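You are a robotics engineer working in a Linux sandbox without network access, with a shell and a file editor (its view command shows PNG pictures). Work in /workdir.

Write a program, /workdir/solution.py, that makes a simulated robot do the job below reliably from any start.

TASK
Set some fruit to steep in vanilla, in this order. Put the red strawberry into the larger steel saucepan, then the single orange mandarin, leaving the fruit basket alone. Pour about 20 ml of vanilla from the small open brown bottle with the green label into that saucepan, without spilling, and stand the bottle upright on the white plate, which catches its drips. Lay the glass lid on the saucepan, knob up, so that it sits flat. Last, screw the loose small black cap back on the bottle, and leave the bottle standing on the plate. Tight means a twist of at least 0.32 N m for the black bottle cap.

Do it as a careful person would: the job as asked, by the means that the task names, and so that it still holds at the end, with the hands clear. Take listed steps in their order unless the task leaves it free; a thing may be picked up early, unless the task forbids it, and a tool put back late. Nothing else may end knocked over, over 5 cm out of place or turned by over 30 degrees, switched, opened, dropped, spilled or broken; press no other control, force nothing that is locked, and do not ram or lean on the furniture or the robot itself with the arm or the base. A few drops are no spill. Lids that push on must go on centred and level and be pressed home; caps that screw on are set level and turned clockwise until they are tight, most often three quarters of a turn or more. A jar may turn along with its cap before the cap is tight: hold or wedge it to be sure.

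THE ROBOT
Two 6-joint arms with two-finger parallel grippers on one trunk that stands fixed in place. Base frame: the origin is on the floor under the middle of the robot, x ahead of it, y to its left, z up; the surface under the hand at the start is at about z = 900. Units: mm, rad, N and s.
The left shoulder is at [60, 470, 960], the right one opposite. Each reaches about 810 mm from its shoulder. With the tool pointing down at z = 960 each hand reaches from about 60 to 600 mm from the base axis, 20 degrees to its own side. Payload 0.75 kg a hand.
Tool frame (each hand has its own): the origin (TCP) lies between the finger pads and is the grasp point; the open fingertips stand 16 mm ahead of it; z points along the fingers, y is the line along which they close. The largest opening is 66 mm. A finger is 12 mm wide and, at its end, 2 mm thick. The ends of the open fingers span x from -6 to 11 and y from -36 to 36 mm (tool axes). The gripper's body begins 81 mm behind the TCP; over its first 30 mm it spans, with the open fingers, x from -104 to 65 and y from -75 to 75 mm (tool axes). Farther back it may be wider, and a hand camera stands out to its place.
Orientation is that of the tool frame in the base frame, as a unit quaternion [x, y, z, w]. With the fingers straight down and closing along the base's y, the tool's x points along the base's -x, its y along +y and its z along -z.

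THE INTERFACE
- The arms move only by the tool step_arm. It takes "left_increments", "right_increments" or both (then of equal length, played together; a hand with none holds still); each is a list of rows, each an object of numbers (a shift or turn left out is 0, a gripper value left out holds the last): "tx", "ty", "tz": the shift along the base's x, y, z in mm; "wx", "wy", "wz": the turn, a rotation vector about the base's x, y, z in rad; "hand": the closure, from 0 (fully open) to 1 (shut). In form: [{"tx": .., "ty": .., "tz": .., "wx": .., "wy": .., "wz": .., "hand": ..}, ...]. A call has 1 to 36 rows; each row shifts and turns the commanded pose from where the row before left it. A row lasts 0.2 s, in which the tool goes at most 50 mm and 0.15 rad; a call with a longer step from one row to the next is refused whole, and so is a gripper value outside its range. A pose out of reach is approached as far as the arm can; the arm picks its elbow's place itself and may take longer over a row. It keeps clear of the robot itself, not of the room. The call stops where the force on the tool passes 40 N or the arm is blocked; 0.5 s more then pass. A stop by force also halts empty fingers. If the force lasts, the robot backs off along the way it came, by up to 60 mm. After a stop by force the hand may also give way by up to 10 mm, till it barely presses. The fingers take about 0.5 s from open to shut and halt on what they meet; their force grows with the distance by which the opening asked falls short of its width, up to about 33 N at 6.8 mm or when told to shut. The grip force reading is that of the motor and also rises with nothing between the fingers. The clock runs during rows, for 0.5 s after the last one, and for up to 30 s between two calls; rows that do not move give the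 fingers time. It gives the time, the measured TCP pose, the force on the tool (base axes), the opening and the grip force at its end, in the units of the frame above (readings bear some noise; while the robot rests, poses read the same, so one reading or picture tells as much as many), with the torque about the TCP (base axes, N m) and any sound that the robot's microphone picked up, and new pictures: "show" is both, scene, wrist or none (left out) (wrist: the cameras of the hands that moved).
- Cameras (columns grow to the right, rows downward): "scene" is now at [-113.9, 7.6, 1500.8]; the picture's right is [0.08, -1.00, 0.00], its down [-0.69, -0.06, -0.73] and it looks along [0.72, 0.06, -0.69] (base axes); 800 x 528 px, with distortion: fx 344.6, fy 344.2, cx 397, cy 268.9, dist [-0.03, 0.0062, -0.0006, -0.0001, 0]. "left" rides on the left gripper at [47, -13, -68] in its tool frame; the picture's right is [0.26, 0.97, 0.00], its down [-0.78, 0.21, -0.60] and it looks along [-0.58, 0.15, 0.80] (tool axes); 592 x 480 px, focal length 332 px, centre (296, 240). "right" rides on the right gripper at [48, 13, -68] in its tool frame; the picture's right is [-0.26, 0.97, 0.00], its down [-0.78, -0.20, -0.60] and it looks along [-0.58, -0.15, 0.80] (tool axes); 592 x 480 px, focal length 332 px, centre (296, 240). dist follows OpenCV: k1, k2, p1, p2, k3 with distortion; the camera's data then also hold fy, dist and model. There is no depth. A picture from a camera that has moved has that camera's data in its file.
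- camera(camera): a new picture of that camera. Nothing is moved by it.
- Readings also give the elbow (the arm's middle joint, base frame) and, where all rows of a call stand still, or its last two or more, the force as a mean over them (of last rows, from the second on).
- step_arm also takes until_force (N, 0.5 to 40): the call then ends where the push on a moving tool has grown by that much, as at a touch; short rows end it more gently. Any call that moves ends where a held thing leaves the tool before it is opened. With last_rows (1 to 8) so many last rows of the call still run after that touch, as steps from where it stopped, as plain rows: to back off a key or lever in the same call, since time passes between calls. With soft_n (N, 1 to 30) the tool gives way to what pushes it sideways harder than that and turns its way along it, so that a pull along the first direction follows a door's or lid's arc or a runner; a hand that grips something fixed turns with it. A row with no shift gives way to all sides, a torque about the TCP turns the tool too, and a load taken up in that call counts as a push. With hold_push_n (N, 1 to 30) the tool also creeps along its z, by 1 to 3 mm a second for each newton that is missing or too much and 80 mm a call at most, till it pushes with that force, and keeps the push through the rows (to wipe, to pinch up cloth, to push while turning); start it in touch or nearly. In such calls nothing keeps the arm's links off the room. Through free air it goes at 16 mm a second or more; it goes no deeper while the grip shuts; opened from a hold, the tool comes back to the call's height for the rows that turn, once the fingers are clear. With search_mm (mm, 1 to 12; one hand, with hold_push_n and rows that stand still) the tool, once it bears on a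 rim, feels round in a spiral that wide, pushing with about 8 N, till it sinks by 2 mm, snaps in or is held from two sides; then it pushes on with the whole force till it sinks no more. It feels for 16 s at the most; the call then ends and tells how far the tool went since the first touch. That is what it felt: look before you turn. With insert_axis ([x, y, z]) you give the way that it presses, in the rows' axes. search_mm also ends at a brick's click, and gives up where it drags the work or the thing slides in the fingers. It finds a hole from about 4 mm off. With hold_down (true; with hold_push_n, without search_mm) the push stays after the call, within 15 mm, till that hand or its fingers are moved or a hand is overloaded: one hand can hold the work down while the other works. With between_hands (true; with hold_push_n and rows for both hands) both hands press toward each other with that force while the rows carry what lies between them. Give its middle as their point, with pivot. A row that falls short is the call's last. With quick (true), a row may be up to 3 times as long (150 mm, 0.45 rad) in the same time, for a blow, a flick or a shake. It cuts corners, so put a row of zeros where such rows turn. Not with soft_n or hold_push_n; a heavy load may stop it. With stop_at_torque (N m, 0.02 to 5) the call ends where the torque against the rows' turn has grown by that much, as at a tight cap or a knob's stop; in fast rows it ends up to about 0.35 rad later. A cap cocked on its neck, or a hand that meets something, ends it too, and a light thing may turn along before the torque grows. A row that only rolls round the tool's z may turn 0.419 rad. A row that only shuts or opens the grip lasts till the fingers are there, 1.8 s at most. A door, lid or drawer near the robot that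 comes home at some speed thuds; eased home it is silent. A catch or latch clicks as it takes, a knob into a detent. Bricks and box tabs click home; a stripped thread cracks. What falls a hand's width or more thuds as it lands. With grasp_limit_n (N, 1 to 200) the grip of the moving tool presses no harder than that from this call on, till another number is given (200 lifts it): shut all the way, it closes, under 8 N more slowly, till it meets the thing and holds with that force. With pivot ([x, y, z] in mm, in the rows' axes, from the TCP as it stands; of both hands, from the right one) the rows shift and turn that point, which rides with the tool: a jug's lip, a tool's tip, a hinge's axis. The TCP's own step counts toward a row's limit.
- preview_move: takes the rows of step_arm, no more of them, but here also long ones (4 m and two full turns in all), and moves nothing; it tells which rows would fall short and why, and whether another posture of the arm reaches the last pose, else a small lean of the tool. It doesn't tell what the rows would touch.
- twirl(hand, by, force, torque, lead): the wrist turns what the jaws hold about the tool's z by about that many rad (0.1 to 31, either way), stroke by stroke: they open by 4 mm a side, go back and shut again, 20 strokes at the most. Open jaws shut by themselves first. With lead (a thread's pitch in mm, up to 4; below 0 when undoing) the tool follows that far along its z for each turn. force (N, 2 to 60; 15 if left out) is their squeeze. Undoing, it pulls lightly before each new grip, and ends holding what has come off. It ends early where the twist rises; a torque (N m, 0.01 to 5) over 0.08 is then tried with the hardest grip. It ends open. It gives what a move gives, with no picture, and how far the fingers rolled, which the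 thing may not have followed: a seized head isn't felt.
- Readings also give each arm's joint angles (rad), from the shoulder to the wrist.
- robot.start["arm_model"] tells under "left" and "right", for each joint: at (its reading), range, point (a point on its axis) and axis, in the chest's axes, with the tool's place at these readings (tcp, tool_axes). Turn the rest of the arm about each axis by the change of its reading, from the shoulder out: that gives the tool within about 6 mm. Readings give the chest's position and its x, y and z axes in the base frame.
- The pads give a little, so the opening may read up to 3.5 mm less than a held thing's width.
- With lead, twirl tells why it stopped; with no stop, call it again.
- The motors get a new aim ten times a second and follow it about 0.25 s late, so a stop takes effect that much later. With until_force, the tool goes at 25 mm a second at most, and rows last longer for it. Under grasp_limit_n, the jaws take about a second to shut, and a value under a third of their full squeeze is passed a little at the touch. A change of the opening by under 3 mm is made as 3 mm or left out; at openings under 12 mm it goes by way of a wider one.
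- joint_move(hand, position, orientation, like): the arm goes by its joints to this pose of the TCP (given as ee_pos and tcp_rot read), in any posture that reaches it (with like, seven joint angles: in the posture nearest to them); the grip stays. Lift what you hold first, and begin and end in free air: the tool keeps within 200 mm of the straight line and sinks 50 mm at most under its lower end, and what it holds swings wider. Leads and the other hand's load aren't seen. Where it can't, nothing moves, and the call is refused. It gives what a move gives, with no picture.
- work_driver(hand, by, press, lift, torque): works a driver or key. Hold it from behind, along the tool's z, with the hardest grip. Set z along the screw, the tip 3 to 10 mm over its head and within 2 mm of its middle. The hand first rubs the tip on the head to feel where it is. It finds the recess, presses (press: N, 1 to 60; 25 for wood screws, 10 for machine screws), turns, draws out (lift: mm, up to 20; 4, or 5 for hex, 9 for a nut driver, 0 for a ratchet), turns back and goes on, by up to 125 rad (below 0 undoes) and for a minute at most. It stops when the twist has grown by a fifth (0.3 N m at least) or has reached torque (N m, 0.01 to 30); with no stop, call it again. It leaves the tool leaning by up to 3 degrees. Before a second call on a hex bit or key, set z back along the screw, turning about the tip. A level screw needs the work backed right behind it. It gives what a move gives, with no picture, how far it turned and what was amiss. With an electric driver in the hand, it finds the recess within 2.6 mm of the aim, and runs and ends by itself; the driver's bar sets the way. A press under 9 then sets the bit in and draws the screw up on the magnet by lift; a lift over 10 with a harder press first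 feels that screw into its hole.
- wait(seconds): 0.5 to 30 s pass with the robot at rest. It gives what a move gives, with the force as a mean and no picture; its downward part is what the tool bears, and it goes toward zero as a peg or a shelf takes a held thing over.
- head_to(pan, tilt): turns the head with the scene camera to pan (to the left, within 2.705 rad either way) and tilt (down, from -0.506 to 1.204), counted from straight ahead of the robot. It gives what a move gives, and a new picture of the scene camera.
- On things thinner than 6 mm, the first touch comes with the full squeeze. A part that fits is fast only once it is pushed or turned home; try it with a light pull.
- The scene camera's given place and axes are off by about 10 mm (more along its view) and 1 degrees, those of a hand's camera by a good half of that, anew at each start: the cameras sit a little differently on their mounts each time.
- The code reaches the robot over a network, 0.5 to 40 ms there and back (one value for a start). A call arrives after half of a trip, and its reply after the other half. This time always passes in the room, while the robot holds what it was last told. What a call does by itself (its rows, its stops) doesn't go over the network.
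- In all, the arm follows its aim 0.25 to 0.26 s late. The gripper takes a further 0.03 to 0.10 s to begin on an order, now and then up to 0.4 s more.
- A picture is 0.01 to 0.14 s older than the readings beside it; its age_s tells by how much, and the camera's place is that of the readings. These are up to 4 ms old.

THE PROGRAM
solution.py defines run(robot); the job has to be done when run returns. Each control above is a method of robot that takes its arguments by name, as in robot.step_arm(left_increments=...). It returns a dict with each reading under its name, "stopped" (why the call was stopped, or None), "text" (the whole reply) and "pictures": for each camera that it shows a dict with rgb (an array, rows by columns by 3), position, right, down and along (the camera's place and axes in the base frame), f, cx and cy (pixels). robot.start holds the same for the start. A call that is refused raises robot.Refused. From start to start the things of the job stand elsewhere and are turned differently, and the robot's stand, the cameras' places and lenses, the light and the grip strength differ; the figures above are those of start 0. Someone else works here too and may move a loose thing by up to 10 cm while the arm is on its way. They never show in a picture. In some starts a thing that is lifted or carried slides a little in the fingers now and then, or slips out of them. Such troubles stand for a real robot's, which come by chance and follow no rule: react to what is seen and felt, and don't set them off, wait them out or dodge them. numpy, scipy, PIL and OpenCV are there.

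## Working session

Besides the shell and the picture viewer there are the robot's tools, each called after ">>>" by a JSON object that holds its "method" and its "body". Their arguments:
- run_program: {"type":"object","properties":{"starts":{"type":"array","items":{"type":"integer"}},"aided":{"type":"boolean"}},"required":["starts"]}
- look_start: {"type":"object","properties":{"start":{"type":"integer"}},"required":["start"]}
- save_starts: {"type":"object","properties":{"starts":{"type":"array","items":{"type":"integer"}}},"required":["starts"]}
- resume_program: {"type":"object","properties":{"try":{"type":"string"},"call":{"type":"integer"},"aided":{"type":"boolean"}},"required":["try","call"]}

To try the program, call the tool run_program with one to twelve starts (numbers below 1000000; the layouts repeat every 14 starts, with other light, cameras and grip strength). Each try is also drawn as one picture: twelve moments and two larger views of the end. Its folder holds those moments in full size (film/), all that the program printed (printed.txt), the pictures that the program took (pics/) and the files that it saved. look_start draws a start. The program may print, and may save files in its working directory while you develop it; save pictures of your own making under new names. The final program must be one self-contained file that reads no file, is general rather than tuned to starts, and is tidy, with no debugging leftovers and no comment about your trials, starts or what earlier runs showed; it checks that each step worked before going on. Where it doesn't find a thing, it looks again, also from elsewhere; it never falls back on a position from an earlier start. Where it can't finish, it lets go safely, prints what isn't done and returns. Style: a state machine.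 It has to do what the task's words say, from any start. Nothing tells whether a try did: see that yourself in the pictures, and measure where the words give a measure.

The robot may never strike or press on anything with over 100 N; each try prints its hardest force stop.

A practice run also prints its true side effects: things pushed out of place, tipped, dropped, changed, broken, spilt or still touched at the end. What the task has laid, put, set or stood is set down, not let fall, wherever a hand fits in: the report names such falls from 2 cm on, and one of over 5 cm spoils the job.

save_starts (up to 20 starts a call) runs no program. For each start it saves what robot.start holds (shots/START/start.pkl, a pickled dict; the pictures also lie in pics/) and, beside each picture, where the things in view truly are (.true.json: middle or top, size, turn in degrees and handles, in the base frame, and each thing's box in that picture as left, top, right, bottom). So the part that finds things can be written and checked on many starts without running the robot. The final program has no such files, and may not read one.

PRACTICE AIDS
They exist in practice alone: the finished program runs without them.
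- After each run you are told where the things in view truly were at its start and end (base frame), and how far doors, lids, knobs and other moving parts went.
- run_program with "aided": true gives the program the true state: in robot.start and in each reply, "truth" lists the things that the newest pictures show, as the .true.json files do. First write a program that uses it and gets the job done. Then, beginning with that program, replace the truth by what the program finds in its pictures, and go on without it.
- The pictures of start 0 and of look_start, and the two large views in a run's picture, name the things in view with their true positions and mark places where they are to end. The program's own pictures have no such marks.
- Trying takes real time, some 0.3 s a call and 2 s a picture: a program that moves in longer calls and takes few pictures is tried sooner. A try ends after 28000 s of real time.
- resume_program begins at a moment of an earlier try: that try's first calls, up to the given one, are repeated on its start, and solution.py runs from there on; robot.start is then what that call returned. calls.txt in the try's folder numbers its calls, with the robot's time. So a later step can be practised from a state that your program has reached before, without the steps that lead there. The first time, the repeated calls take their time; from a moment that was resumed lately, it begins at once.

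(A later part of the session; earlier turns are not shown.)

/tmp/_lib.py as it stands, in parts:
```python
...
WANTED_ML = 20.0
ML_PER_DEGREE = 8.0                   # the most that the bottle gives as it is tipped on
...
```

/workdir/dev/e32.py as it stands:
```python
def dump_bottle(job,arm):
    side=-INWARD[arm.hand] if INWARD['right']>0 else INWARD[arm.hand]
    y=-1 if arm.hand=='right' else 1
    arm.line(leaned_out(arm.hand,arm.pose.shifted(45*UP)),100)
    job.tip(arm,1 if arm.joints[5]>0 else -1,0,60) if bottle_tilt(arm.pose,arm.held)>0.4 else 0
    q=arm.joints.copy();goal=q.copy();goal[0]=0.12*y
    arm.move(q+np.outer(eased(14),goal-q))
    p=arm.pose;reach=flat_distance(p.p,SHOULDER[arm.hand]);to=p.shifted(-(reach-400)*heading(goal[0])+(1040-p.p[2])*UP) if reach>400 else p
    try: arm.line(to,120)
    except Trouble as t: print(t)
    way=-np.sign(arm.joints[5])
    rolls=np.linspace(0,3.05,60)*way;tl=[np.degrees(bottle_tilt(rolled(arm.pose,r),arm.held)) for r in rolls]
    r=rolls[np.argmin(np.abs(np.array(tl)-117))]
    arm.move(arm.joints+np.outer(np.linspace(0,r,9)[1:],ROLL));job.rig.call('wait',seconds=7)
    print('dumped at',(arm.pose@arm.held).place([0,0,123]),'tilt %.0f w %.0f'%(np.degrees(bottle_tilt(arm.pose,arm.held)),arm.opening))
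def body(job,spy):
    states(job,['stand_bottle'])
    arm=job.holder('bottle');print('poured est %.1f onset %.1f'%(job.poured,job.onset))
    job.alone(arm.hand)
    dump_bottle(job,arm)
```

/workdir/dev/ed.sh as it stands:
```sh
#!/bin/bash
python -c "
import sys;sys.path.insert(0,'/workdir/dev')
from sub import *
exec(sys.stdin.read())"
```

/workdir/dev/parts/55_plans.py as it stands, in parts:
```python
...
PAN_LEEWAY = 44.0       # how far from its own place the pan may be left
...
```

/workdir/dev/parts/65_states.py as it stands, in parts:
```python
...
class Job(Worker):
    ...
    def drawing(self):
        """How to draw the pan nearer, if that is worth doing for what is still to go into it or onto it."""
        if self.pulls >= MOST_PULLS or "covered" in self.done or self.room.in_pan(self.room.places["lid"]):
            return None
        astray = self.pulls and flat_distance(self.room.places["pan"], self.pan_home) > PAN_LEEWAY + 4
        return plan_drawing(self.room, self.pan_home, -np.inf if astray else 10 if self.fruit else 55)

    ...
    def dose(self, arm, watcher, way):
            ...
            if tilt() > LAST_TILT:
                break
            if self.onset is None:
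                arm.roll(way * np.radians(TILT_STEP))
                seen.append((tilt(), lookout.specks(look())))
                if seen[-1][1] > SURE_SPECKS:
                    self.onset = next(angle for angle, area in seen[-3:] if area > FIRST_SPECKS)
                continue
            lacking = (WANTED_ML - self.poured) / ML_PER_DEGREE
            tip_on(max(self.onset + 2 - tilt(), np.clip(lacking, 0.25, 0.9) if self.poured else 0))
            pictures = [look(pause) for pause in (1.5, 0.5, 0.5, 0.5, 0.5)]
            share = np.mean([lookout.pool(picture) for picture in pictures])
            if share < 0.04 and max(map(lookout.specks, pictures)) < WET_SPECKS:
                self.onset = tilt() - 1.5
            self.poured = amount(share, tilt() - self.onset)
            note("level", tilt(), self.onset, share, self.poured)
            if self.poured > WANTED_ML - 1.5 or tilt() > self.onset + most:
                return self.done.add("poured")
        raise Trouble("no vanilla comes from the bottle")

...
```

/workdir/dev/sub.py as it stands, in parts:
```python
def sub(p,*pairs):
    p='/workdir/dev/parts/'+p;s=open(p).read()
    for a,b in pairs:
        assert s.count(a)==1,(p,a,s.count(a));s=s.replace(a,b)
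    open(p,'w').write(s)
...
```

View /tmp/a.png

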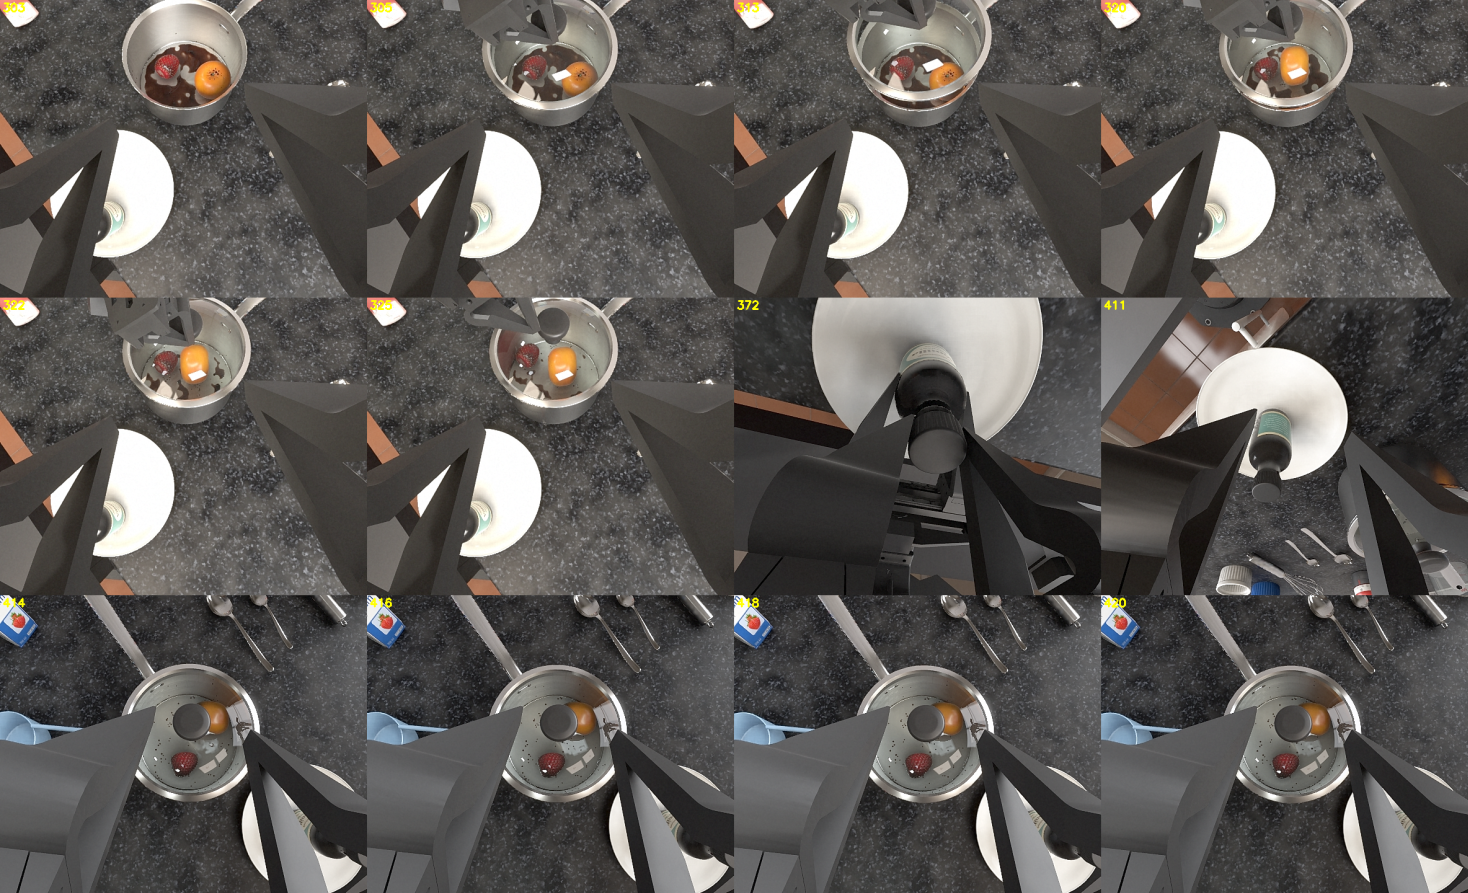

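```bash
cd /workdir/dev; grep -n "def plan_drawing" -A30 parts/55_plans.py; ./ed.sh <<'E'
sub('65_states.py',
("lacking = (WANTED_ML - self.poured) / ML_PER_DEGREE","lacking = (WANTED_ML - 1.5 - self.poured) / ML_PER_DEGREE"),
("if self.poured > WANTED_ML - 1.5 or","if self.poured > WANTED_ML - 2.5 or"),
("> PAN_LEEWAY + 4","> PAN_LEEWAY + 2.5"))
E
./exp.sh e32.py; grep -n "def dose" -A52 parts/65_states.py | tail -30
```

```text
111:def plan_drawing(room, home, least_gain):
112-    """The hand that draws the pan nearer and the place, near its home, to draw it to; or None."""
113-    pan, best = room.places["pan"], None
114-    others = Room()
115-    others.places = {name: place for name, place in room.places.items() if not room.in_pan(place)}
116-    gain = min(flat_distance(pan, SHOULDER[hand]) for hand in HANDS) - least_gain
117-
118-    def is_free(spot):
119-        return (flat_distance(spot, room.places["plate"]) > PAN_RIM + PLATE_RIM
120-                and others.clearance(spot[None] + UP) > PAN_RIM + 13)
121-    for hand in HANDS:
122-        for offset in np.mgrid[-44:45:4, -44:45:4, 0:1].reshape(3, -1).T:
123-            spot = home + offset
124-            cost = max(flat_distance(spot, SHOULDER[hand]), PAN_IN_REACH) + 0.05 * flat_distance(spot, pan)
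125-            if (np.linalg.norm(offset) <= PAN_LEEWAY and cost < gain
126-                    and all(map(is_free, np.linspace(spot, pan, 4, endpoint=False)))):
127-                gain, best = cost, (hand, spot)
128-    return best
129-
130-
131-def plan_rim_pinch(room, hand, goal):
132-    """The steepest stance at the pan's rim that leaves the arm bent, or None."""
133-    stances = [plan_stance(room, hand, "pan", room.places["pan"], GRIPS["pan"].hold(tilt), onward=[goal])
134-               for tilt in GRIPS["pan"].tilts]
135-    return min(filter(None, stances), key=lambda stance: max(span(hand, stance.down), EASY_SPAN), default=None)
136-
137-
138-class Descent:
139-    """The tool poses that take a fruit down into the pan, and how far it still has to fall."""
140-
141-    def __init__(self, poses, fall):
271-        for _ in range(2):
272-            arm.roll(way * np.radians(DRY_TILT - tilt()) * len(dry) / 2, 3)
273-            dry.append(watcher.picture())
274-        lookout, seen = Lookout(dry, self.room.places["pan"]), []
275-        note("dry", dry, self.room.places["pan"])
276-        # In a pan that is wet already, the pool tells less than the tilt.
277-        most = 4.6 if self.onset is None else 3.2
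278-        for _ in range(int(2 * (LAST_TILT - DRY_TILT) / TILT_STEP)):
279-            if tilt() > LAST_TILT:
280-                break
281-            if self.onset is None:
282-                arm.roll(way * np.radians(TILT_STEP))
283-                seen.append((tilt(), lookout.specks(look())))
284-                if seen[-1][1] > SURE_SPECKS:
285-                    self.onset = next(angle for angle, area in seen[-3:] if area > FIRST_SPECKS)
286-                continue
287-            lacking = (WANTED_ML - 1.5 - self.poured) / ML_PER_DEGREE
288-            tip_on(max(self.onset + 2 - tilt(), np.clip(lacking, 0.25, 0.9) if self.poured else 0))
289-            pictures = [look(pause) for pause in (1.5, 0.5, 0.5, 0.5, 0.5)]
290-            share = np.mean([lookout.pool(picture) for picture in pictures])
291-            if share < 0.04 and max(map(lookout.specks, pictures)) < WET_SPECKS:
292-                self.onset = tilt() - 1.5
293-            self.poured = amount(share, tilt() - self.onset)
294-            note("level", tilt(), self.onset, share, self.poured)
295-            if self.poured > WANTED_ML - 2.5 or tilt() > self.onset + most:
296-                return self.done.add("poured")
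297-        raise Trouble("no vanilla comes from the bottle")
298-
299-    def stand_bottle(self):
300-        arm = self.holder("bottle")
```

>>> {"method": "run_program", "body": {"starts": [66,67,68,69,71,72,73,76,77,79], "aided": true}}

```text
start 66: the program ran to its end; ended at 367 s after 259 calls; force stops 0; side effects: vanilla bottle tipped; spilled 41 ml or g; vanilla bottle is still touched; something was spilt; picture: runs/059_start66/film.png
truly, at the start (base frame, mm): strawberry middle [452.0, -222.0, 922.0], turned 25.0 degrees; saucepan middle [693.0, 30.0, 949.0], turned 0.0 degrees; mandarin middle [560.0, 188.0, 923.0], turned 16.0 degrees; vanilla extract bottle middle [529.0, -199.0, 962.0], turned 172.0 degrees; side plate middle [395.0, -10.0, 910.0], turned -90.0 degrees; saucepan lid middle [365.0, 228.0, 929.0], turned 87.0 degrees; silicone spatula middle [430.0, 500.0, 906.0], turned -90.0 degrees; black bottle cap middle [395.0, -62.0, 914.0], turned -90.0 degrees
truly, at the end (base frame, mm): strawberry middle [582.0, 10.0, 921.0], turned -19.0 degrees; saucepan middle [651.0, 47.0, 949.0], turned -1.0 degrees; mandarin middle [523.0, 28.0, 928.0], turned 101.0 degrees; vanilla extract bottle middle [426.0, -598.0, 1048.0], turned 174.0 degrees; side plate middle [395.0, -10.0, 910.0], turned -90.0 degrees; saucepan lid middle [365.0, 228.0, 929.0], turned 87.0 degrees; silicone spatula middle [430.0, 500.0, 906.0], turned -90.0 degrees; ramekin middle [650.0, -410.0, 923.0], turned -90.0 degrees; tea towel middle [520.0, -928.0, 903.0], its own corners [[345.0, -826.0, 901.0], [347.0, -831.0, 903.0], [354.0, -829.0, 904.0], [359.0, -829.0, 906.0]], 26% lying open; ramekin middle [780.0, -420.0, 923.0],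 turned -90.0 degrees; whisk middle [730.0, -290.0, 927.0], turned 3.0 degrees; top baking drawer middle [495.0, 365.0, 756.0], slid to 0.0 (shut 0.0, open 380.0)
truly, parts that move: hob power key slides from 0 (shut) to 2 (open) mm: -0 at the start, -0 to -0 on the way, -0 at the end; hob plus key slides from 0 (shut) to 2 (open) mm: -0 at the start, -0 to -0 on the way, -0 at the end; top baking drawer slides from 0 (shut) to 380 (open) mm: 0 at the start, 0 to 0 on the way, 0 at the end; dial turns from 0 (shut) to 355 (open) degrees: 0 at the start, 0 to 0 on the way, 0 at the end; second baking drawer slides from 0 (shut) to 380 (open) mm: 0 at the start, 0 to 0 on the way, 0 at the end; kitchen scale tare button slides from 0 (shut) to 2 (open) mm: -0 at the start, -0 to -0 on the way, -0 at the end
poured est 24.4 onset 84.3
dumped at [ 420.4 -548.9 1017.8] tilt 117 w 47
sim 367 s, real 1692 s

start 67: the program ran to its end; ended at 353 s after 252 calls; force stops 0; side effects: vanilla bottle tipped; spilled 41 ml or g; vanilla bottle is still touched; something was spilt; picture: runs/059_start67/film.png
truly, at the start (base frame, mm): strawberry middle [315.0, -209.0, 922.0], turned 55.0 degrees; saucepan middle [692.0, 95.0, 949.0], turned 3.0 degrees; mandarin middle [568.0, 267.0, 923.0], turned 99.0 degrees; vanilla extract bottle middle [443.0, -152.0, 962.0], turned 158.0 degrees; side plate middle [374.0, 5.0, 910.0], turned -178.0 degrees; saucepan lid middle [403.0, 299.0, 929.0], turned 174.0 degrees; black bottle cap middle [322.0, 4.0, 914.0], turned -179.0 degrees; ramekin middle [650.0, -360.0, 923.0], turned -90.0 degrees
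truly, at the end (base frame, mm): strawberry middle [541.0, 111.0, 921.0], turned -59.0 degrees; saucepan middle [678.0, 93.0, 949.0], turned -1.0 degrees; mandarin middle [635.0, 64.0, 934.0], turned -109.0 degrees; vanilla extract bottle middle [428.0, -612.0, 1035.0], turned 179.0 degrees; side plate middle [374.0, 5.0, 910.0], turned -179.0 degrees; saucepan lid middle [403.0, 299.0, 929.0], turned 174.0 degrees; silicone spatula middle [430.0, 550.0, 906.0], turned -90.0 degrees; tea towel middle [520.0, -878.0, 903.0], its own corners [[345.0, -776.0, 901.0], [348.0, -781.0, 903.0], [354.0, -779.0, 904.0], [359.0, -779.0, 906.0]], 26% lying open; ramekin middle [650.0, -360.0, 923.0], turned -90.0 degrees; hob power key middle [644.0, 555.0, 903.0], slid to -0.0 (shut 0.0, open 2.0); hob plus key middle [644.0, 592.0, 903.0], slid to -0.0 (shut 0.0, open 2.0); top baking drawer middle [495.0, 415.0, 756.0], slid to 0.0 (shut 0.0, open 380.0); ramekin middle [780.0, -370.0, 923.0], turned -90.0 degrees
truly, parts that move: hob power key slides from 0 (shut) to 2 (open) mm: -0 at the start, -0 to -0 on the way, -0 at the end; hob plus key slides from 0 (shut) to 2 (open) mm: -0 at the start, -0 to -0 on the way, -0 at the end; top baking drawer slides from 0 (shut) to 380 (open) mm: 0 at the start, 0 to 0 on the way, 0 at the end; dial turns from 0 (shut) to 355 (open) degrees: 0 at the start, 0 to 0 on the way, 0 at the end; back right ring key slides from 0 (shut) to 2 (open) mm: -0 at the start, -0 to -0 on the way, -0 at the end
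poured est 19.6 onset 85.7
dumped at [ 434.  -555.9 1000.2] tilt 117 w 47
sim 353 s, real 1476 s

start 68: the program ran to its end; ended at 354 s after 241 calls; force stops 1, the hardest at 40 N; side effects: vanilla bottle tipped; spilled 51 ml or g; vanilla bottle is still touched; something was spilt; picture: runs/059_start68/film.png
truly, at the start (base frame, mm): strawberry middle [413.0, -210.0, 922.0], turned -156.0 degrees; saucepan middle [693.0, 30.0, 949.0], turned 0.0 degrees; mandarin middle [551.0, 203.0, 923.0], turned 80.0 degrees; vanilla extract bottle middle [480.0, -210.0, 962.0], turned 73.0 degrees; side plate middle [371.0, -1.0, 910.0], turned 94.0 degrees; saucepan lid middle [376.0, 243.0, 929.0], turned -4.0 degrees; silicone spatula middle [430.0, 500.0, 906.0], turned -90.0 degrees; hob power key middle [644.0, 505.0, 903.0], slid to -0.0 (shut 0.0, open 2.0); ramekin middle [650.0, -410.0, 923.0], turned -90.0 degrees; hob plus key middle [644.0, 542.0, 903.0], slid to -0.0 (shut 0.0, open 2.0); hob minus key middle [644.0, 570.0, 903.0], slid to -0.0 (shut 0.0, open 2.0); back right ring key middle [644.0, 607.0, 903.0], slid to -0.0 (shut 0.0, open 2.0)
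truly, at the end (base frame, mm): strawberry middle [522.0, 17.0, 922.0], turned 142.0 degrees; saucepan middle [654.0, 40.0, 949.0], turned -4.0 degrees; mandarin middle [571.0, 80.0, 928.0], turned 159.0 degrees; vanilla extract bottle middle [424.0, -613.0, 1055.0], turned -115.0 degrees; side plate middle [371.0, -1.0, 910.0], turned 94.0 degrees; saucepan lid middle [376.0, 243.0, 929.0], turned -4.0 degrees; silicone spatula middle [430.0, 500.0, 906.0], turned -90.0 degrees; ramekin middle [650.0, -410.0, 923.0], turned -90.0 degrees; tea towel middle [520.0, -928.0, 903.0], its own corners [[345.0, -826.0, 901.0], [348.0, -831.0, 903.0], [354.0, -829.0, 904.0], [359.0, -829.0, 906.0]], 26% lying open; hob power key middle [644.0, 505.0, 903.0], slid to -0.0 (shut 0.0, open 2.0); hob plus key middle [644.0, 542.0, 903.0], slid to -0.0 (shut 0.0, open 2.0); hob minus key middle [644.0, 570.0, 903.0], slid to -0.0 (shut 0.0, open 2.0); ramekin middle [780.0, -420.0, 923.0], turned -90.0 degrees; back right ring key middle [644.0, 607.0, 903.0], slid to -0.0 (shut 0.0, open 2.0); top baking drawer middle [495.0, 365.0, 756.0], slid to 0.0 (shut 0.0, open 380.0); whisk middle [730.0, -290.0, 927.0], turned 3.0 degrees
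truly, parts that move: hob power key slides from 0 (shut) to 2 (open) mm: -0 at the start, -0 to -0 on the way, -0 at the end; hob plus key slides from 0 (shut) to 2 (open) mm: -0 at the start, -0 to -0 on the way, -0 at the end; hob minus key slides from 0 (shut) to 2 (open) mm: -0 at the start, -0 to -0 on the way, -0 at the end; back right ring key slides from 0 (shut) to 2 (open) mm: -0 at the start, -0 to -0 on the way, -0 at the end; top baking drawer slides from 0 (shut) to 380 (open) mm: 0 at the start, 0 to 0 on the way, 0 at the end; front right ring key slides from 0 (shut) to 2 (open) mm: -0 at the start, -0 to -0 on the way, -0 at the end; back left ring key slides from 0 (shut) to 2 (open) mm: -0 at the start, -0 to -0 on the way, -0 at the end; dial turns from 0 (shut) to 355 (open) degrees: 0 at the start, 0 to 0 on the way, 0 at the end
poured est 21.1 onset 83.9
dumped at [ 422.6 -554.4 1020.6] tilt 118 w 45
sim 354 s, real 1331 s

start 69: the program ran to its end; ended at 367 s after 269 calls; force stops 0; side effects: vanilla bottle tipped; spilled 32 ml or g; vanilla bottle is still touched; something was spilt; picture: runs/059_start69/film.png
truly, at the start (base frame, mm): strawberry middle [369.0, -250.0, 922.0], turned 127.0 degrees; saucepan middle [693.0, 80.0, 949.0], turned 0.0 degrees; mandarin middle [569.0, 277.0, 923.0], turned 92.0 degrees; vanilla extract bottle middle [414.0, -123.0, 962.0], turned 6.0 degrees; side plate middle [393.0, 65.0, 910.0], turned -175.0 degrees; saucepan lid middle [414.0, 305.0, 929.0], turned -179.0 degrees; black bottle cap middle [341.0, 60.0, 914.0], turned -175.0 degrees; ramekin middle [650.0, -360.0, 923.0], turned -90.0 degrees
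truly, at the end (base frame, mm): saucepan middle [680.0, 89.0, 949.0], turned -3.0 degrees; mandarin middle [603.0, 141.0, 928.0], turned 90.0 degrees; vanilla extract bottle middle [422.0, 624.0, 1038.0], turned -1.0 degrees; side plate middle [393.0, 65.0, 910.0], turned -175.0 degrees; saucepan lid middle [414.0, 305.0, 929.0], turned -179.0 degrees; silicone spatula middle [430.0, 550.0, 906.0], turned -90.0 degrees; back right ring key middle [644.0, 657.0, 903.0], slid to -0.0 (shut 0.0, open 2.0); hob plus key middle [644.0, 592.0, 903.0], slid to -0.0 (shut 0.0, open 2.0); front right ring key middle [644.0, 683.0, 903.0], slid to -0.0 (shut 0.0, open 2.0); front left ring key middle [644.0, 735.0, 903.0], slid to -0.0 (shut 0.0, open 2.0); beater middle [656.0, 909.0, 1057.0], turned 19.0 degrees; steel mixing bowl middle [722.0, 804.0, 973.0], turned -90.0 degrees; top baking drawer middle [495.0, 415.0, 756.0], slid to 0.0 (shut 0.0, open 380.0); beater middle [690.0, 921.0, 1057.0], turned 19.0 degrees; mixer cord middle [780.0, 584.0, 909.0]; ramekin middle [650.0, -360.0, 923.0], turned -90.0 degrees
truly, parts that move: hob plus key slides from 0 (shut) to 2 (open) mm: -0 at the start, -0 to -0 on the way, -0 at the end; top baking drawer slides from 0 (shut) to 380 (open) mm: 0 at the start, 0 to 0 on the way, 0 at the end; back right ring key slides from 0 (shut) to 2 (open) mm: -0 at the start, -0 to -0 on the way, -0 at the end; dial turns from 0 (shut) to 355 (open) degrees: 0 at the start, 0 to 0 on the way, 0 at the end; hob power key slides from 0 (shut) to 2 (open) mm: -0 at the start, -0 to -0 on the way, -0 at the end; front right ring key slides from 0 (shut) to 2 (open) mm: -0 at the start, -0 to -0 on the way, -0 at the end; second baking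 drawer slides from 0 (shut) to 380 (open) mm: 0 at the start, 0 to 0 on the way, 0 at the end; front left ring key slides from 0 (shut) to 2 (open) mm: -0 at the start, -0 to -0 on the way, -0 at the end
poured est 26.0 onset 85.1
dumped at [ 415.1  573.8 1014.8] tilt 117 w 47
sim 367 s, real 1378 s

start 71: the program ran to its end; ended at 336 s after 246 calls; force stops 0; side effects: vanilla bottle tipped; spilled 36 ml or g; vanilla bottle is still touched; something was spilt; mandarin does not stay where it was left; strawberry does not stay where it was left; picture: runs/059_start71/film.png
truly, at the start (base frame, mm): strawberry middle [339.0, -162.0, 922.0], turned 32.0 degrees; saucepan middle [714.0, 128.0, 949.0], turned -7.0 degrees; mandarin middle [580.0, 300.0, 923.0], turned -90.0 degrees; vanilla extract bottle middle [408.0, -121.0, 962.0], turned 107.0 degrees; side plate middle [373.0, 76.0, 910.0], turned 176.0 degrees; saucepan lid middle [399.0, 334.0, 929.0], turned 1.0 degrees; black bottle cap middle [321.0, 80.0, 914.0], turned 176.0 degrees
truly, at the end (base frame, mm): saucepan middle [714.0, 128.0, 949.0], turned -7.0 degrees; mandarin middle [649.0, 112.0, 934.0], turned -36.0 degrees; vanilla extract bottle middle [423.0, 598.0, 1042.0], turned -117.0 degrees; side plate middle [373.0, 76.0, 910.0], turned 176.0 degrees; saucepan lid middle [399.0, 334.0, 929.0], turned 1.0 degrees; silicone spatula middle [429.0, 600.0, 906.0], turned -90.0 degrees; top baking drawer middle [495.0, 465.0, 756.0], slid to 0.0 (shut 0.0, open 380.0); mixer cord middle [780.0, 634.0, 909.0]; steel mixing bowl middle [722.0, 854.0, 973.0], turned -90.0 degrees; measuring cup middle [704.0, 353.0, 928.0], turned -125.0 degrees; beater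 middle [656.0, 959.0, 1057.0], turned 19.0 degrees; ramekin middle [650.0, -310.0, 923.0], turned -90.0 degrees; beater middle [690.0, 971.0, 1057.0], turned 19.0 degrees
truly, parts that move: top baking drawer slides from 0 (shut) to 380 (open) mm: 0 at the start, 0 to 0 on the way, 0 at the end; dial turns from 0 (shut) to 355 (open) degrees: 0 at the start, 0 to 0 on the way, 0 at the end; hob power key slides from 0 (shut) to 2 (open) mm: -0 at the start, -0 to -0 on the way, -0 at the end; second baking drawer slides from 0 (shut) to 380 (open) mm: 0 at the start, 0 to 0 on the way, 0 at the end
poured est 21.0 onset 87.6
dumped at [ 420.7  548.1 1020. ] tilt 118 w 47
sim 336 s, real 1356 s

start 72: the program ran to its end; ended at 300 s after 220 calls; force stops 0; side effects: vanilla bottle tipped; spilled 31 ml or g; vanilla bottle is still touched; something was spilt; picture: runs/059_start72/film.png
truly, at the start (base frame, mm): strawberry middle [374.0, 39.0, 922.0], turned -143.0 degrees; saucepan middle [693.0, 230.0, 949.0], turned 0.0 degrees; mandarin middle [556.0, 432.0, 923.0], turned -91.0 degrees; vanilla extract bottle middle [485.0, -83.0, 962.0], turned 14.0 degrees; side plate middle [395.0, 190.0, 910.0], turned -90.0 degrees; saucepan lid middle [420.0, 400.0, 929.0], turned -90.0 degrees; black bottle cap middle [395.0, 138.0, 914.0], turned -90.0 degrees; tea towel middle [520.0, -728.0, 903.0], its own corners [[345.0, -626.0, 901.0], [348.0, -631.0, 903.0], [354.0, -629.0, 904.0], [359.0, -629.0, 906.0]], 26% lying open
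truly, at the end (base frame, mm): saucepan middle [693.0, 230.0, 949.0], turned 0.0 degrees; mandarin middle [642.0, 228.0, 930.0], turned -115.0 degrees; vanilla extract bottle middle [422.0, 634.0, 1044.0], turned 0.0 degrees; side plate middle [395.0, 190.0, 910.0], turned -90.0 degrees; saucepan lid middle [420.0, 400.0, 929.0], turned -90.0 degrees; silicone spatula middle [430.0, 700.0, 906.0], turned -90.0 degrees; top baking drawer middle [495.0, 565.0, 756.0], slid to 0.0 (shut 0.0, open 380.0); measuring cup middle [704.0, 453.0, 928.0], turned -125.0 degrees; mixer cord middle [780.0, 734.0, 909.0]; tea towel middle [520.0, -728.0, 903.0], its own corners [[345.0, -626.0, 901.0], [348.0, -631.0, 903.0], [354.0, -629.0, 904.0], [359.0, -629.0, 906.0]], 26% lying open; steel mixing bowl middle [722.0, 954.0, 973.0], turned -90.0 degrees
truly, parts that move: top baking drawer slides from 0 (shut) to 380 (open) mm: 0 at the start, 0 to 0 on the way, 0 at the end; dial turns from 0 (shut) to 355 (open) degrees: 0 at the start, 0 to 0 on the way, 0 at the end; hob plus key slides from 0 (shut) to 2 (open) mm: -0 at the start, -0 to -0 on the way, -0 at the end; hob minus key slides from 0 (shut) to 2 (open) mm: -0 at the start, -0 to -0 on the way, -0 at the end; back right ring key slides from 0 (shut) to 2 (open) mm: -0 at the start, -0 to -0 on the way, -0 at the end; second baking drawer slides from 0 (shut) to 380 (open) mm: 0 at the start, 0 to 0 on the way, 0 at the end
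poured est 21.2 onset 87.5
dumped at [ 425.7  574.8 1015.8] tilt 118 w 47
sim 300 s, real 1551 s

start 73: the program ran to its end; ended at 377 s after 275 calls; force stops 12, the hardest at 40 N; side effects: vanilla bottle tipped; spilled 37 ml or g; vanilla bottle is still touched; something was spilt; picture: runs/059_start73/film.png
truly, at the start (base frame, mm): strawberry middle [320.0, -243.0, 922.0], turned -131.0 degrees; saucepan middle [693.0, 30.0, 949.0], turned 0.0 degrees; mandarin middle [566.0, 181.0, 923.0], turned 89.0 degrees; vanilla extract bottle middle [500.0, -159.0, 962.0], turned 170.0 degrees; side plate middle [395.0, -10.0, 910.0], turned -90.0 degrees; saucepan lid middle [371.0, 237.0, 929.0], turned 81.0 degrees; silicone spatula middle [430.0, 500.0, 906.0], turned -90.0 degrees; black bottle cap middle [395.0, -62.0, 914.0], turned -90.0 degrees
truly, at the end (base frame, mm): strawberry middle [583.0, -9.0, 923.0], turned 22.0 degrees; saucepan middle [659.0, 33.0, 949.0], turned -5.0 degrees; mandarin middle [571.0, 38.0, 928.0], turned -111.0 degrees; vanilla extract bottle middle [433.0, -607.0, 1046.0], turned 177.0 degrees; side plate middle [395.0, -10.0, 910.0], turned -90.0 degrees; saucepan lid middle [371.0, 237.0, 929.0], turned 81.0 degrees; silicone spatula middle [430.0, 500.0, 906.0], turned -90.0 degrees; ramekin middle [650.0, -410.0, 923.0], turned -90.0 degrees; tea towel middle [520.0, -928.0, 903.0], its own corners [[345.0, -826.0, 901.0], [348.0, -831.0, 903.0], [354.0, -829.0, 904.0], [359.0, -829.0, 906.0]], 26% lying open; hob power key middle [644.0, 505.0, 903.0], slid to -0.0 (shut 0.0, open 2.0); hob plus key middle [644.0, 542.0, 903.0], slid to -0.0 (shut 0.0, open 2.0); hob minus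 key middle [644.0, 570.0, 903.0], slid to -0.0 (shut 0.0, open 2.0); ramekin middle [780.0, -420.0, 923.0], turned -90.0 degrees; back right ring key middle [644.0, 607.0, 903.0], slid to -0.0 (shut 0.0, open 2.0); front right ring key middle [644.0, 633.0, 903.0], slid to -0.0 (shut 0.0, open 2.0); top baking drawer middle [495.0, 365.0, 756.0], slid to 0.0 (shut 0.0, open 380.0)
truly, parts that move: hob power key slides from 0 (shut) to 2 (open) mm: -0 at the start, -0 to -0 on the way, -0 at the end; hob plus key slides from 0 (shut) to 2 (open) mm: -0 at the start, -0 to -0 on the way, -0 at the end; hob minus key slides from 0 (shut) to 2 (open) mm: -0 at the start, -0 to -0 on the way, -0 at the end; back right ring key slides from 0 (shut) to 2 (open) mm: -0 at the start, -0 to -0 on the way, -0 at the end; top baking drawer slides from 0 (shut) to 380 (open) mm: 0 at the start, 0 to 0 on the way, 0 at the end; front right ring key slides from 0 (shut) to 2 (open) mm: -0 at the start, -0 to -0 on the way, -0 at the end; dial turns from 0 (shut) to 355 (open) degrees: 0 at the start, 0 to 0 on the way, 0 at the end; back left ring key slides from 0 (shut) to 2 (open) mm: -0 at the start, -0 to -0 on the way, -0 at the end
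poured est 22.2 onset 86.6
dumped at [ 427.4 -552.7 1017.3] tilt 116 w 47
sim 377 s, real 1593 s

start 76: the program ran to its end; ended at 359 s after 248 calls; force stops 0; side effects: vanilla bottle tipped; spilled 44 ml or g; vanilla bottle is still touched; something was spilt; picture: runs/059_start76/film.png
truly, at the start (base frame, mm): strawberry middle [356.0, -222.0, 922.0], turned -83.0 degrees; saucepan middle [693.0, 80.0, 949.0], turned 0.0 degrees; mandarin middle [555.0, 316.0, 923.0], turned -46.0 degrees; vanilla extract bottle middle [525.0, -216.0, 962.0], turned 75.0 degrees; side plate middle [360.0, 42.0, 910.0], turned 92.0 degrees; saucepan lid middle [387.0, 278.0, 929.0], turned -170.0 degrees; silicone spatula middle [430.0, 550.0, 906.0], turned -90.0 degrees; hob power key middle [644.0, 555.0, 903.0], slid to -0.0 (shut 0.0, open 2.0); ramekin middle [650.0, -360.0, 923.0], turned -90.0 degrees; hob plus key middle [644.0, 592.0, 903.0], slid to -0.0 (shut 0.0, open 2.0); top baking drawer middle [495.0, 415.0, 756.0], slid to 0.0 (shut 0.0, open 380.0); black bottle cap middle [358.0, 94.0, 914.0], turned 92.0 degrees
truly, at the end (base frame, mm): strawberry middle [577.0, 148.0, 922.0], turned 152.0 degrees; saucepan middle [652.0, 97.0, 949.0], turned -1.0 degrees; mandarin middle [593.0, 81.0, 934.0], turned -98.0 degrees; vanilla extract bottle middle [439.0, -610.0, 1052.0], turned -141.0 degrees; side plate middle [360.0, 42.0, 910.0], turned 92.0 degrees; saucepan lid middle [387.0, 278.0, 929.0], turned -170.0 degrees; silicone spatula middle [430.0, 550.0, 906.0], turned -90.0 degrees; tea towel middle [520.0, -878.0, 903.0], its own corners [[345.0, -776.0, 901.0], [348.0, -781.0, 903.0], [354.0, -779.0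, 904.0], [359.0, -779.0, 906.0]], 26% lying open; ramekin middle [650.0, -360.0, 923.0], turned -90.0 degrees; black bottle cap middle [358.0, 94.0, 914.0], turned 92.0 degrees; top baking drawer middle [495.0, 415.0, 756.0], slid to 0.0 (shut 0.0, open 380.0); measuring cup middle [704.0, 303.0, 928.0], turned -125.0 degrees; ramekin middle [780.0, -370.0, 923.0], turned -90.0 degrees
truly, parts that move: hob power key slides from 0 (shut) to 2 (open) mm: -0 at the start, -0 to -0 on the way, -0 at the end; hob plus key slides from 0 (shut) to 2 (open) mm: -0 at the start, -0 to -0 on the way, -0 at the end; top baking drawer slides from 0 (shut) to 380 (open) mm: 0 at the start, 0 to 0 on the way, 0 at the end; dial turns from 0 (shut) to 355 (open) degrees: 0 at the start, 0 to 0 on the way, 0 at the end; back right ring key slides from 0 (shut) to 2 (open) mm: -0 at the start, -0 to -0 on the way, -0 at the end; hob minus key slides from 0 (shut) to 2 (open) mm: -0 at the start, -0 to -0 on the way, -0 at the end; second baking drawer slides from 0 (shut) to 380 (open) mm: 0 at the start, 0 to 0 on the way, 0 at the end; kitchen scale tare button slides from 0 (shut) to 2 (open) mm: -0 at the start, -0 to -0 on the way, -0 at the end
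draw_pan: the pan is not where it was
poured est 21.1 onset 84.6
dumped at [ 430.9 -549.2 1024.3] tilt 116 w 47
sim 360 s, real 1598 s

start 77: the program ran to its end; ended at 421 s after 312 calls; force stops 0; side effects: vanilla bottle tipped; spilled 36 ml or g; vanilla bottle is still touched; something was spilt; picture: runs/059_start77/film.png
truly, at the start (base frame, mm): strawberry middle [330.0, -232.0, 922.0], turned 114.0 degrees; saucepan middle [698.0, 15.0, 949.0], turned -1.0 degrees; mandarin middle [556.0, 245.0, 923.0], turned 94.0 degrees; vanilla extract bottle middle [470.0, -316.0, 962.0], turned 145.0 degrees; side plate middle [377.0, -18.0, 910.0], turned 177.0 degrees; saucepan lid middle [400.0, 228.0, 929.0], turned -4.0 degrees; silicone spatula middle [430.0, 500.0, 906.0], turned -90.0 degrees; black bottle cap middle [325.0, -15.0, 914.0], turned 177.0 degrees
truly, at the end (base frame, mm): strawberry middle [603.0, 17.0, 921.0], turned -115.0 degrees; saucepan middle [657.0, 24.0, 949.0], turned -7.0 degrees; mandarin middle [549.0, 16.0, 928.0], turned -111.0 degrees; vanilla extract bottle middle [429.0, -610.0, 1056.0], turned 175.0 degrees; side plate middle [377.0, -18.0, 910.0], turned 177.0 degrees; saucepan lid middle [400.0, 228.0, 929.0], turned -4.0 degrees; silicone spatula middle [430.0, 500.0, 906.0], turned -90.0 degrees; ramekin middle [650.0, -410.0, 923.0], turned -90.0 degrees; tea towel middle [520.0, -928.0, 903.0], its own corners [[345.0, -826.0, 901.0], [348.0, -831.0, 903.0], [354.0, -829.0, 904.0], [359.0, -829.0, 906.0]], 26% lying open; hob power key middle [644.0, 505.0, 903.0], slid to -0.0 (shut 0.0, open 2.0); hob plus key middle [644.0, 542.0, 903.0], slid to -0.0 (shut 0.0, open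 2.0); hob minus key middle [644.0, 570.0, 903.0], slid to -0.0 (shut 0.0, open 2.0); ramekin middle [780.0, -420.0, 923.0], turned -90.0 degrees; back right ring key middle [644.0, 607.0, 903.0], slid to -0.0 (shut 0.0, open 2.0); top baking drawer middle [495.0, 365.0, 756.0], slid to 0.0 (shut 0.0, open 380.0); front right ring key middle [644.0, 633.0, 903.0], slid to -0.0 (shut 0.0, open 2.0)
truly, parts that move: hob power key slides from 0 (shut) to 2 (open) mm: -0 at the start, -0 to -0 on the way, -0 at the end; hob plus key slides from 0 (shut) to 2 (open) mm: -0 at the start, -0 to -0 on the way, -0 at the end; hob minus key slides from 0 (shut) to 2 (open) mm: -0 at the start, -0 to -0 on the way, -0 at the end; back right ring key slides from 0 (shut) to 2 (open) mm: -0 at the start, -0 to -0 on the way, -0 at the end; top baking drawer slides from 0 (shut) to 380 (open) mm: 0 at the start, 0 to 0 on the way, 0 at the end; front right ring key slides from 0 (shut) to 2 (open) mm: -0 at the start, -0 to -0 on the way, -0 at the end; dial turns from 0 (shut) to 355 (open) degrees: 0 at the start, 0 to 0 on the way, 0 at the end; back left ring key slides from 0 (shut) to 2 (open) mm: -0 at the start, -0 to -0 on the way, -0 at the end
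pour: the bottle has slid down in the fingers
poured est 19.9 onset 87.5
dumped at [ 431.3 -551.5 1023. ] tilt 117 w 47
sim 421 s, real 1616 s

start 79: the program ran to its end; ended at 357 s after 240 calls; force stops 3, the hardest at 40 N; side effects: vanilla bottle tipped; spilled 57 ml or g; vanilla bottle is still touched; something was spilt; strawberry does not stay where it was left; picture: runs/059_start79/film.png
truly, at the start (base frame, mm): strawberry middle [294.0, -306.0, 922.0], turned -5.0 degrees; saucepan middle [693.0, -20.0, 949.0], turned 0.0 degrees; mandarin middle [563.0, 222.0, 923.0], turned 162.0 degrees; vanilla extract bottle middle [545.0, -209.0, 962.0], turned -132.0 degrees; side plate middle [395.0, -60.0, 910.0], turned -90.0 degrees; saucepan lid middle [362.0, 186.0, 929.0], turned -171.0 degrees; black bottle cap middle [395.0, -112.0, 914.0], turned -90.0 degrees; silicone spatula middle [430.0, 450.0, 906.0], turned -90.0 degrees
truly, at the end (base frame, mm): strawberry middle [551.0, -12.0, 921.0], turned 179.0 degrees; saucepan middle [662.0, -39.0, 949.0], turned 6.0 degrees; mandarin middle [573.0, -84.0, 936.0], turned 160.0 degrees; vanilla extract bottle middle [416.0, -638.0, 1051.0], turned 68.0 degrees; side plate middle [395.0, -60.0, 910.0], turned -90.0 degrees; saucepan lid middle [362.0, 186.0, 929.0], turned -171.0 degrees; silicone spatula middle [430.0, 450.0, 906.0], turned -90.0 degrees; ramekin middle [650.0, -460.0, 923.0], turned -90.0 degrees; tea towel middle [520.0, -978.0, 903.0], its own corners [[345.0, -876.0, 901.0], [348.0, -881.0, 903.0], [354.0, -879.0, 904.0], [359.0, -879.0, 906.0]], 26% lying open; hob power key middle [644.0, 455.0, 903.0], slid to -0.0 (shut 0.0, open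 2.0); hob plus key middle [644.0, 492.0, 903.0], slid to -0.0 (shut 0.0, open 2.0); hob minus key middle [644.0, 520.0, 903.0], slid to -0.0 (shut 0.0, open 2.0); back right ring key middle [644.0, 557.0, 903.0], slid to -0.0 (shut 0.0, open 2.0); front right ring key middle [644.0, 583.0, 903.0], slid to -0.0 (shut 0.0, open 2.0); ramekin middle [780.0, -470.0, 923.0], turned -90.0 degrees; back left ring key middle [644.0, 609.0, 903.0], slid to -0.0 (shut 0.0, open 2.0)
truly, parts that move: hob power key slides from 0 (shut) to 2 (open) mm: -0 at the start, -0 to -0 on the way, -0 at the end; hob plus key slides from 0 (shut) to 2 (open) mm: -0 at the start, -0 to -0 on the way, -0 at the end; hob minus key slides from 0 (shut) to 2 (open) mm: -0 at the start, -0 to -0 on the way, -0 at the end; back right ring key slides from 0 (shut) to 2 (open) mm: -0 at the start, -0 to -0 on the way, -0 at the end; front right ring key slides from 0 (shut) to 2 (open) mm: -0 at the start, -0 to -0 on the way, -0 at the end; back left ring key slides from 0 (shut) to 2 (open) mm: -0 at the start, -0 to -0 on the way, -0 at the end; front left ring key slides from 0 (shut) to 2 (open) mm: -0 at the start, -0 to -0 on the way, -0 at the end; top baking drawer slides from 0 (shut) to 380 (open) mm: 0 at the start, 0 to 0 on the way, 0 at the end
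poured est 24.6 onset 83.5
dumped at [ 427.4 -583.7 1021.6] tilt 117 w 47
sim 357 s, real 1532 s
```

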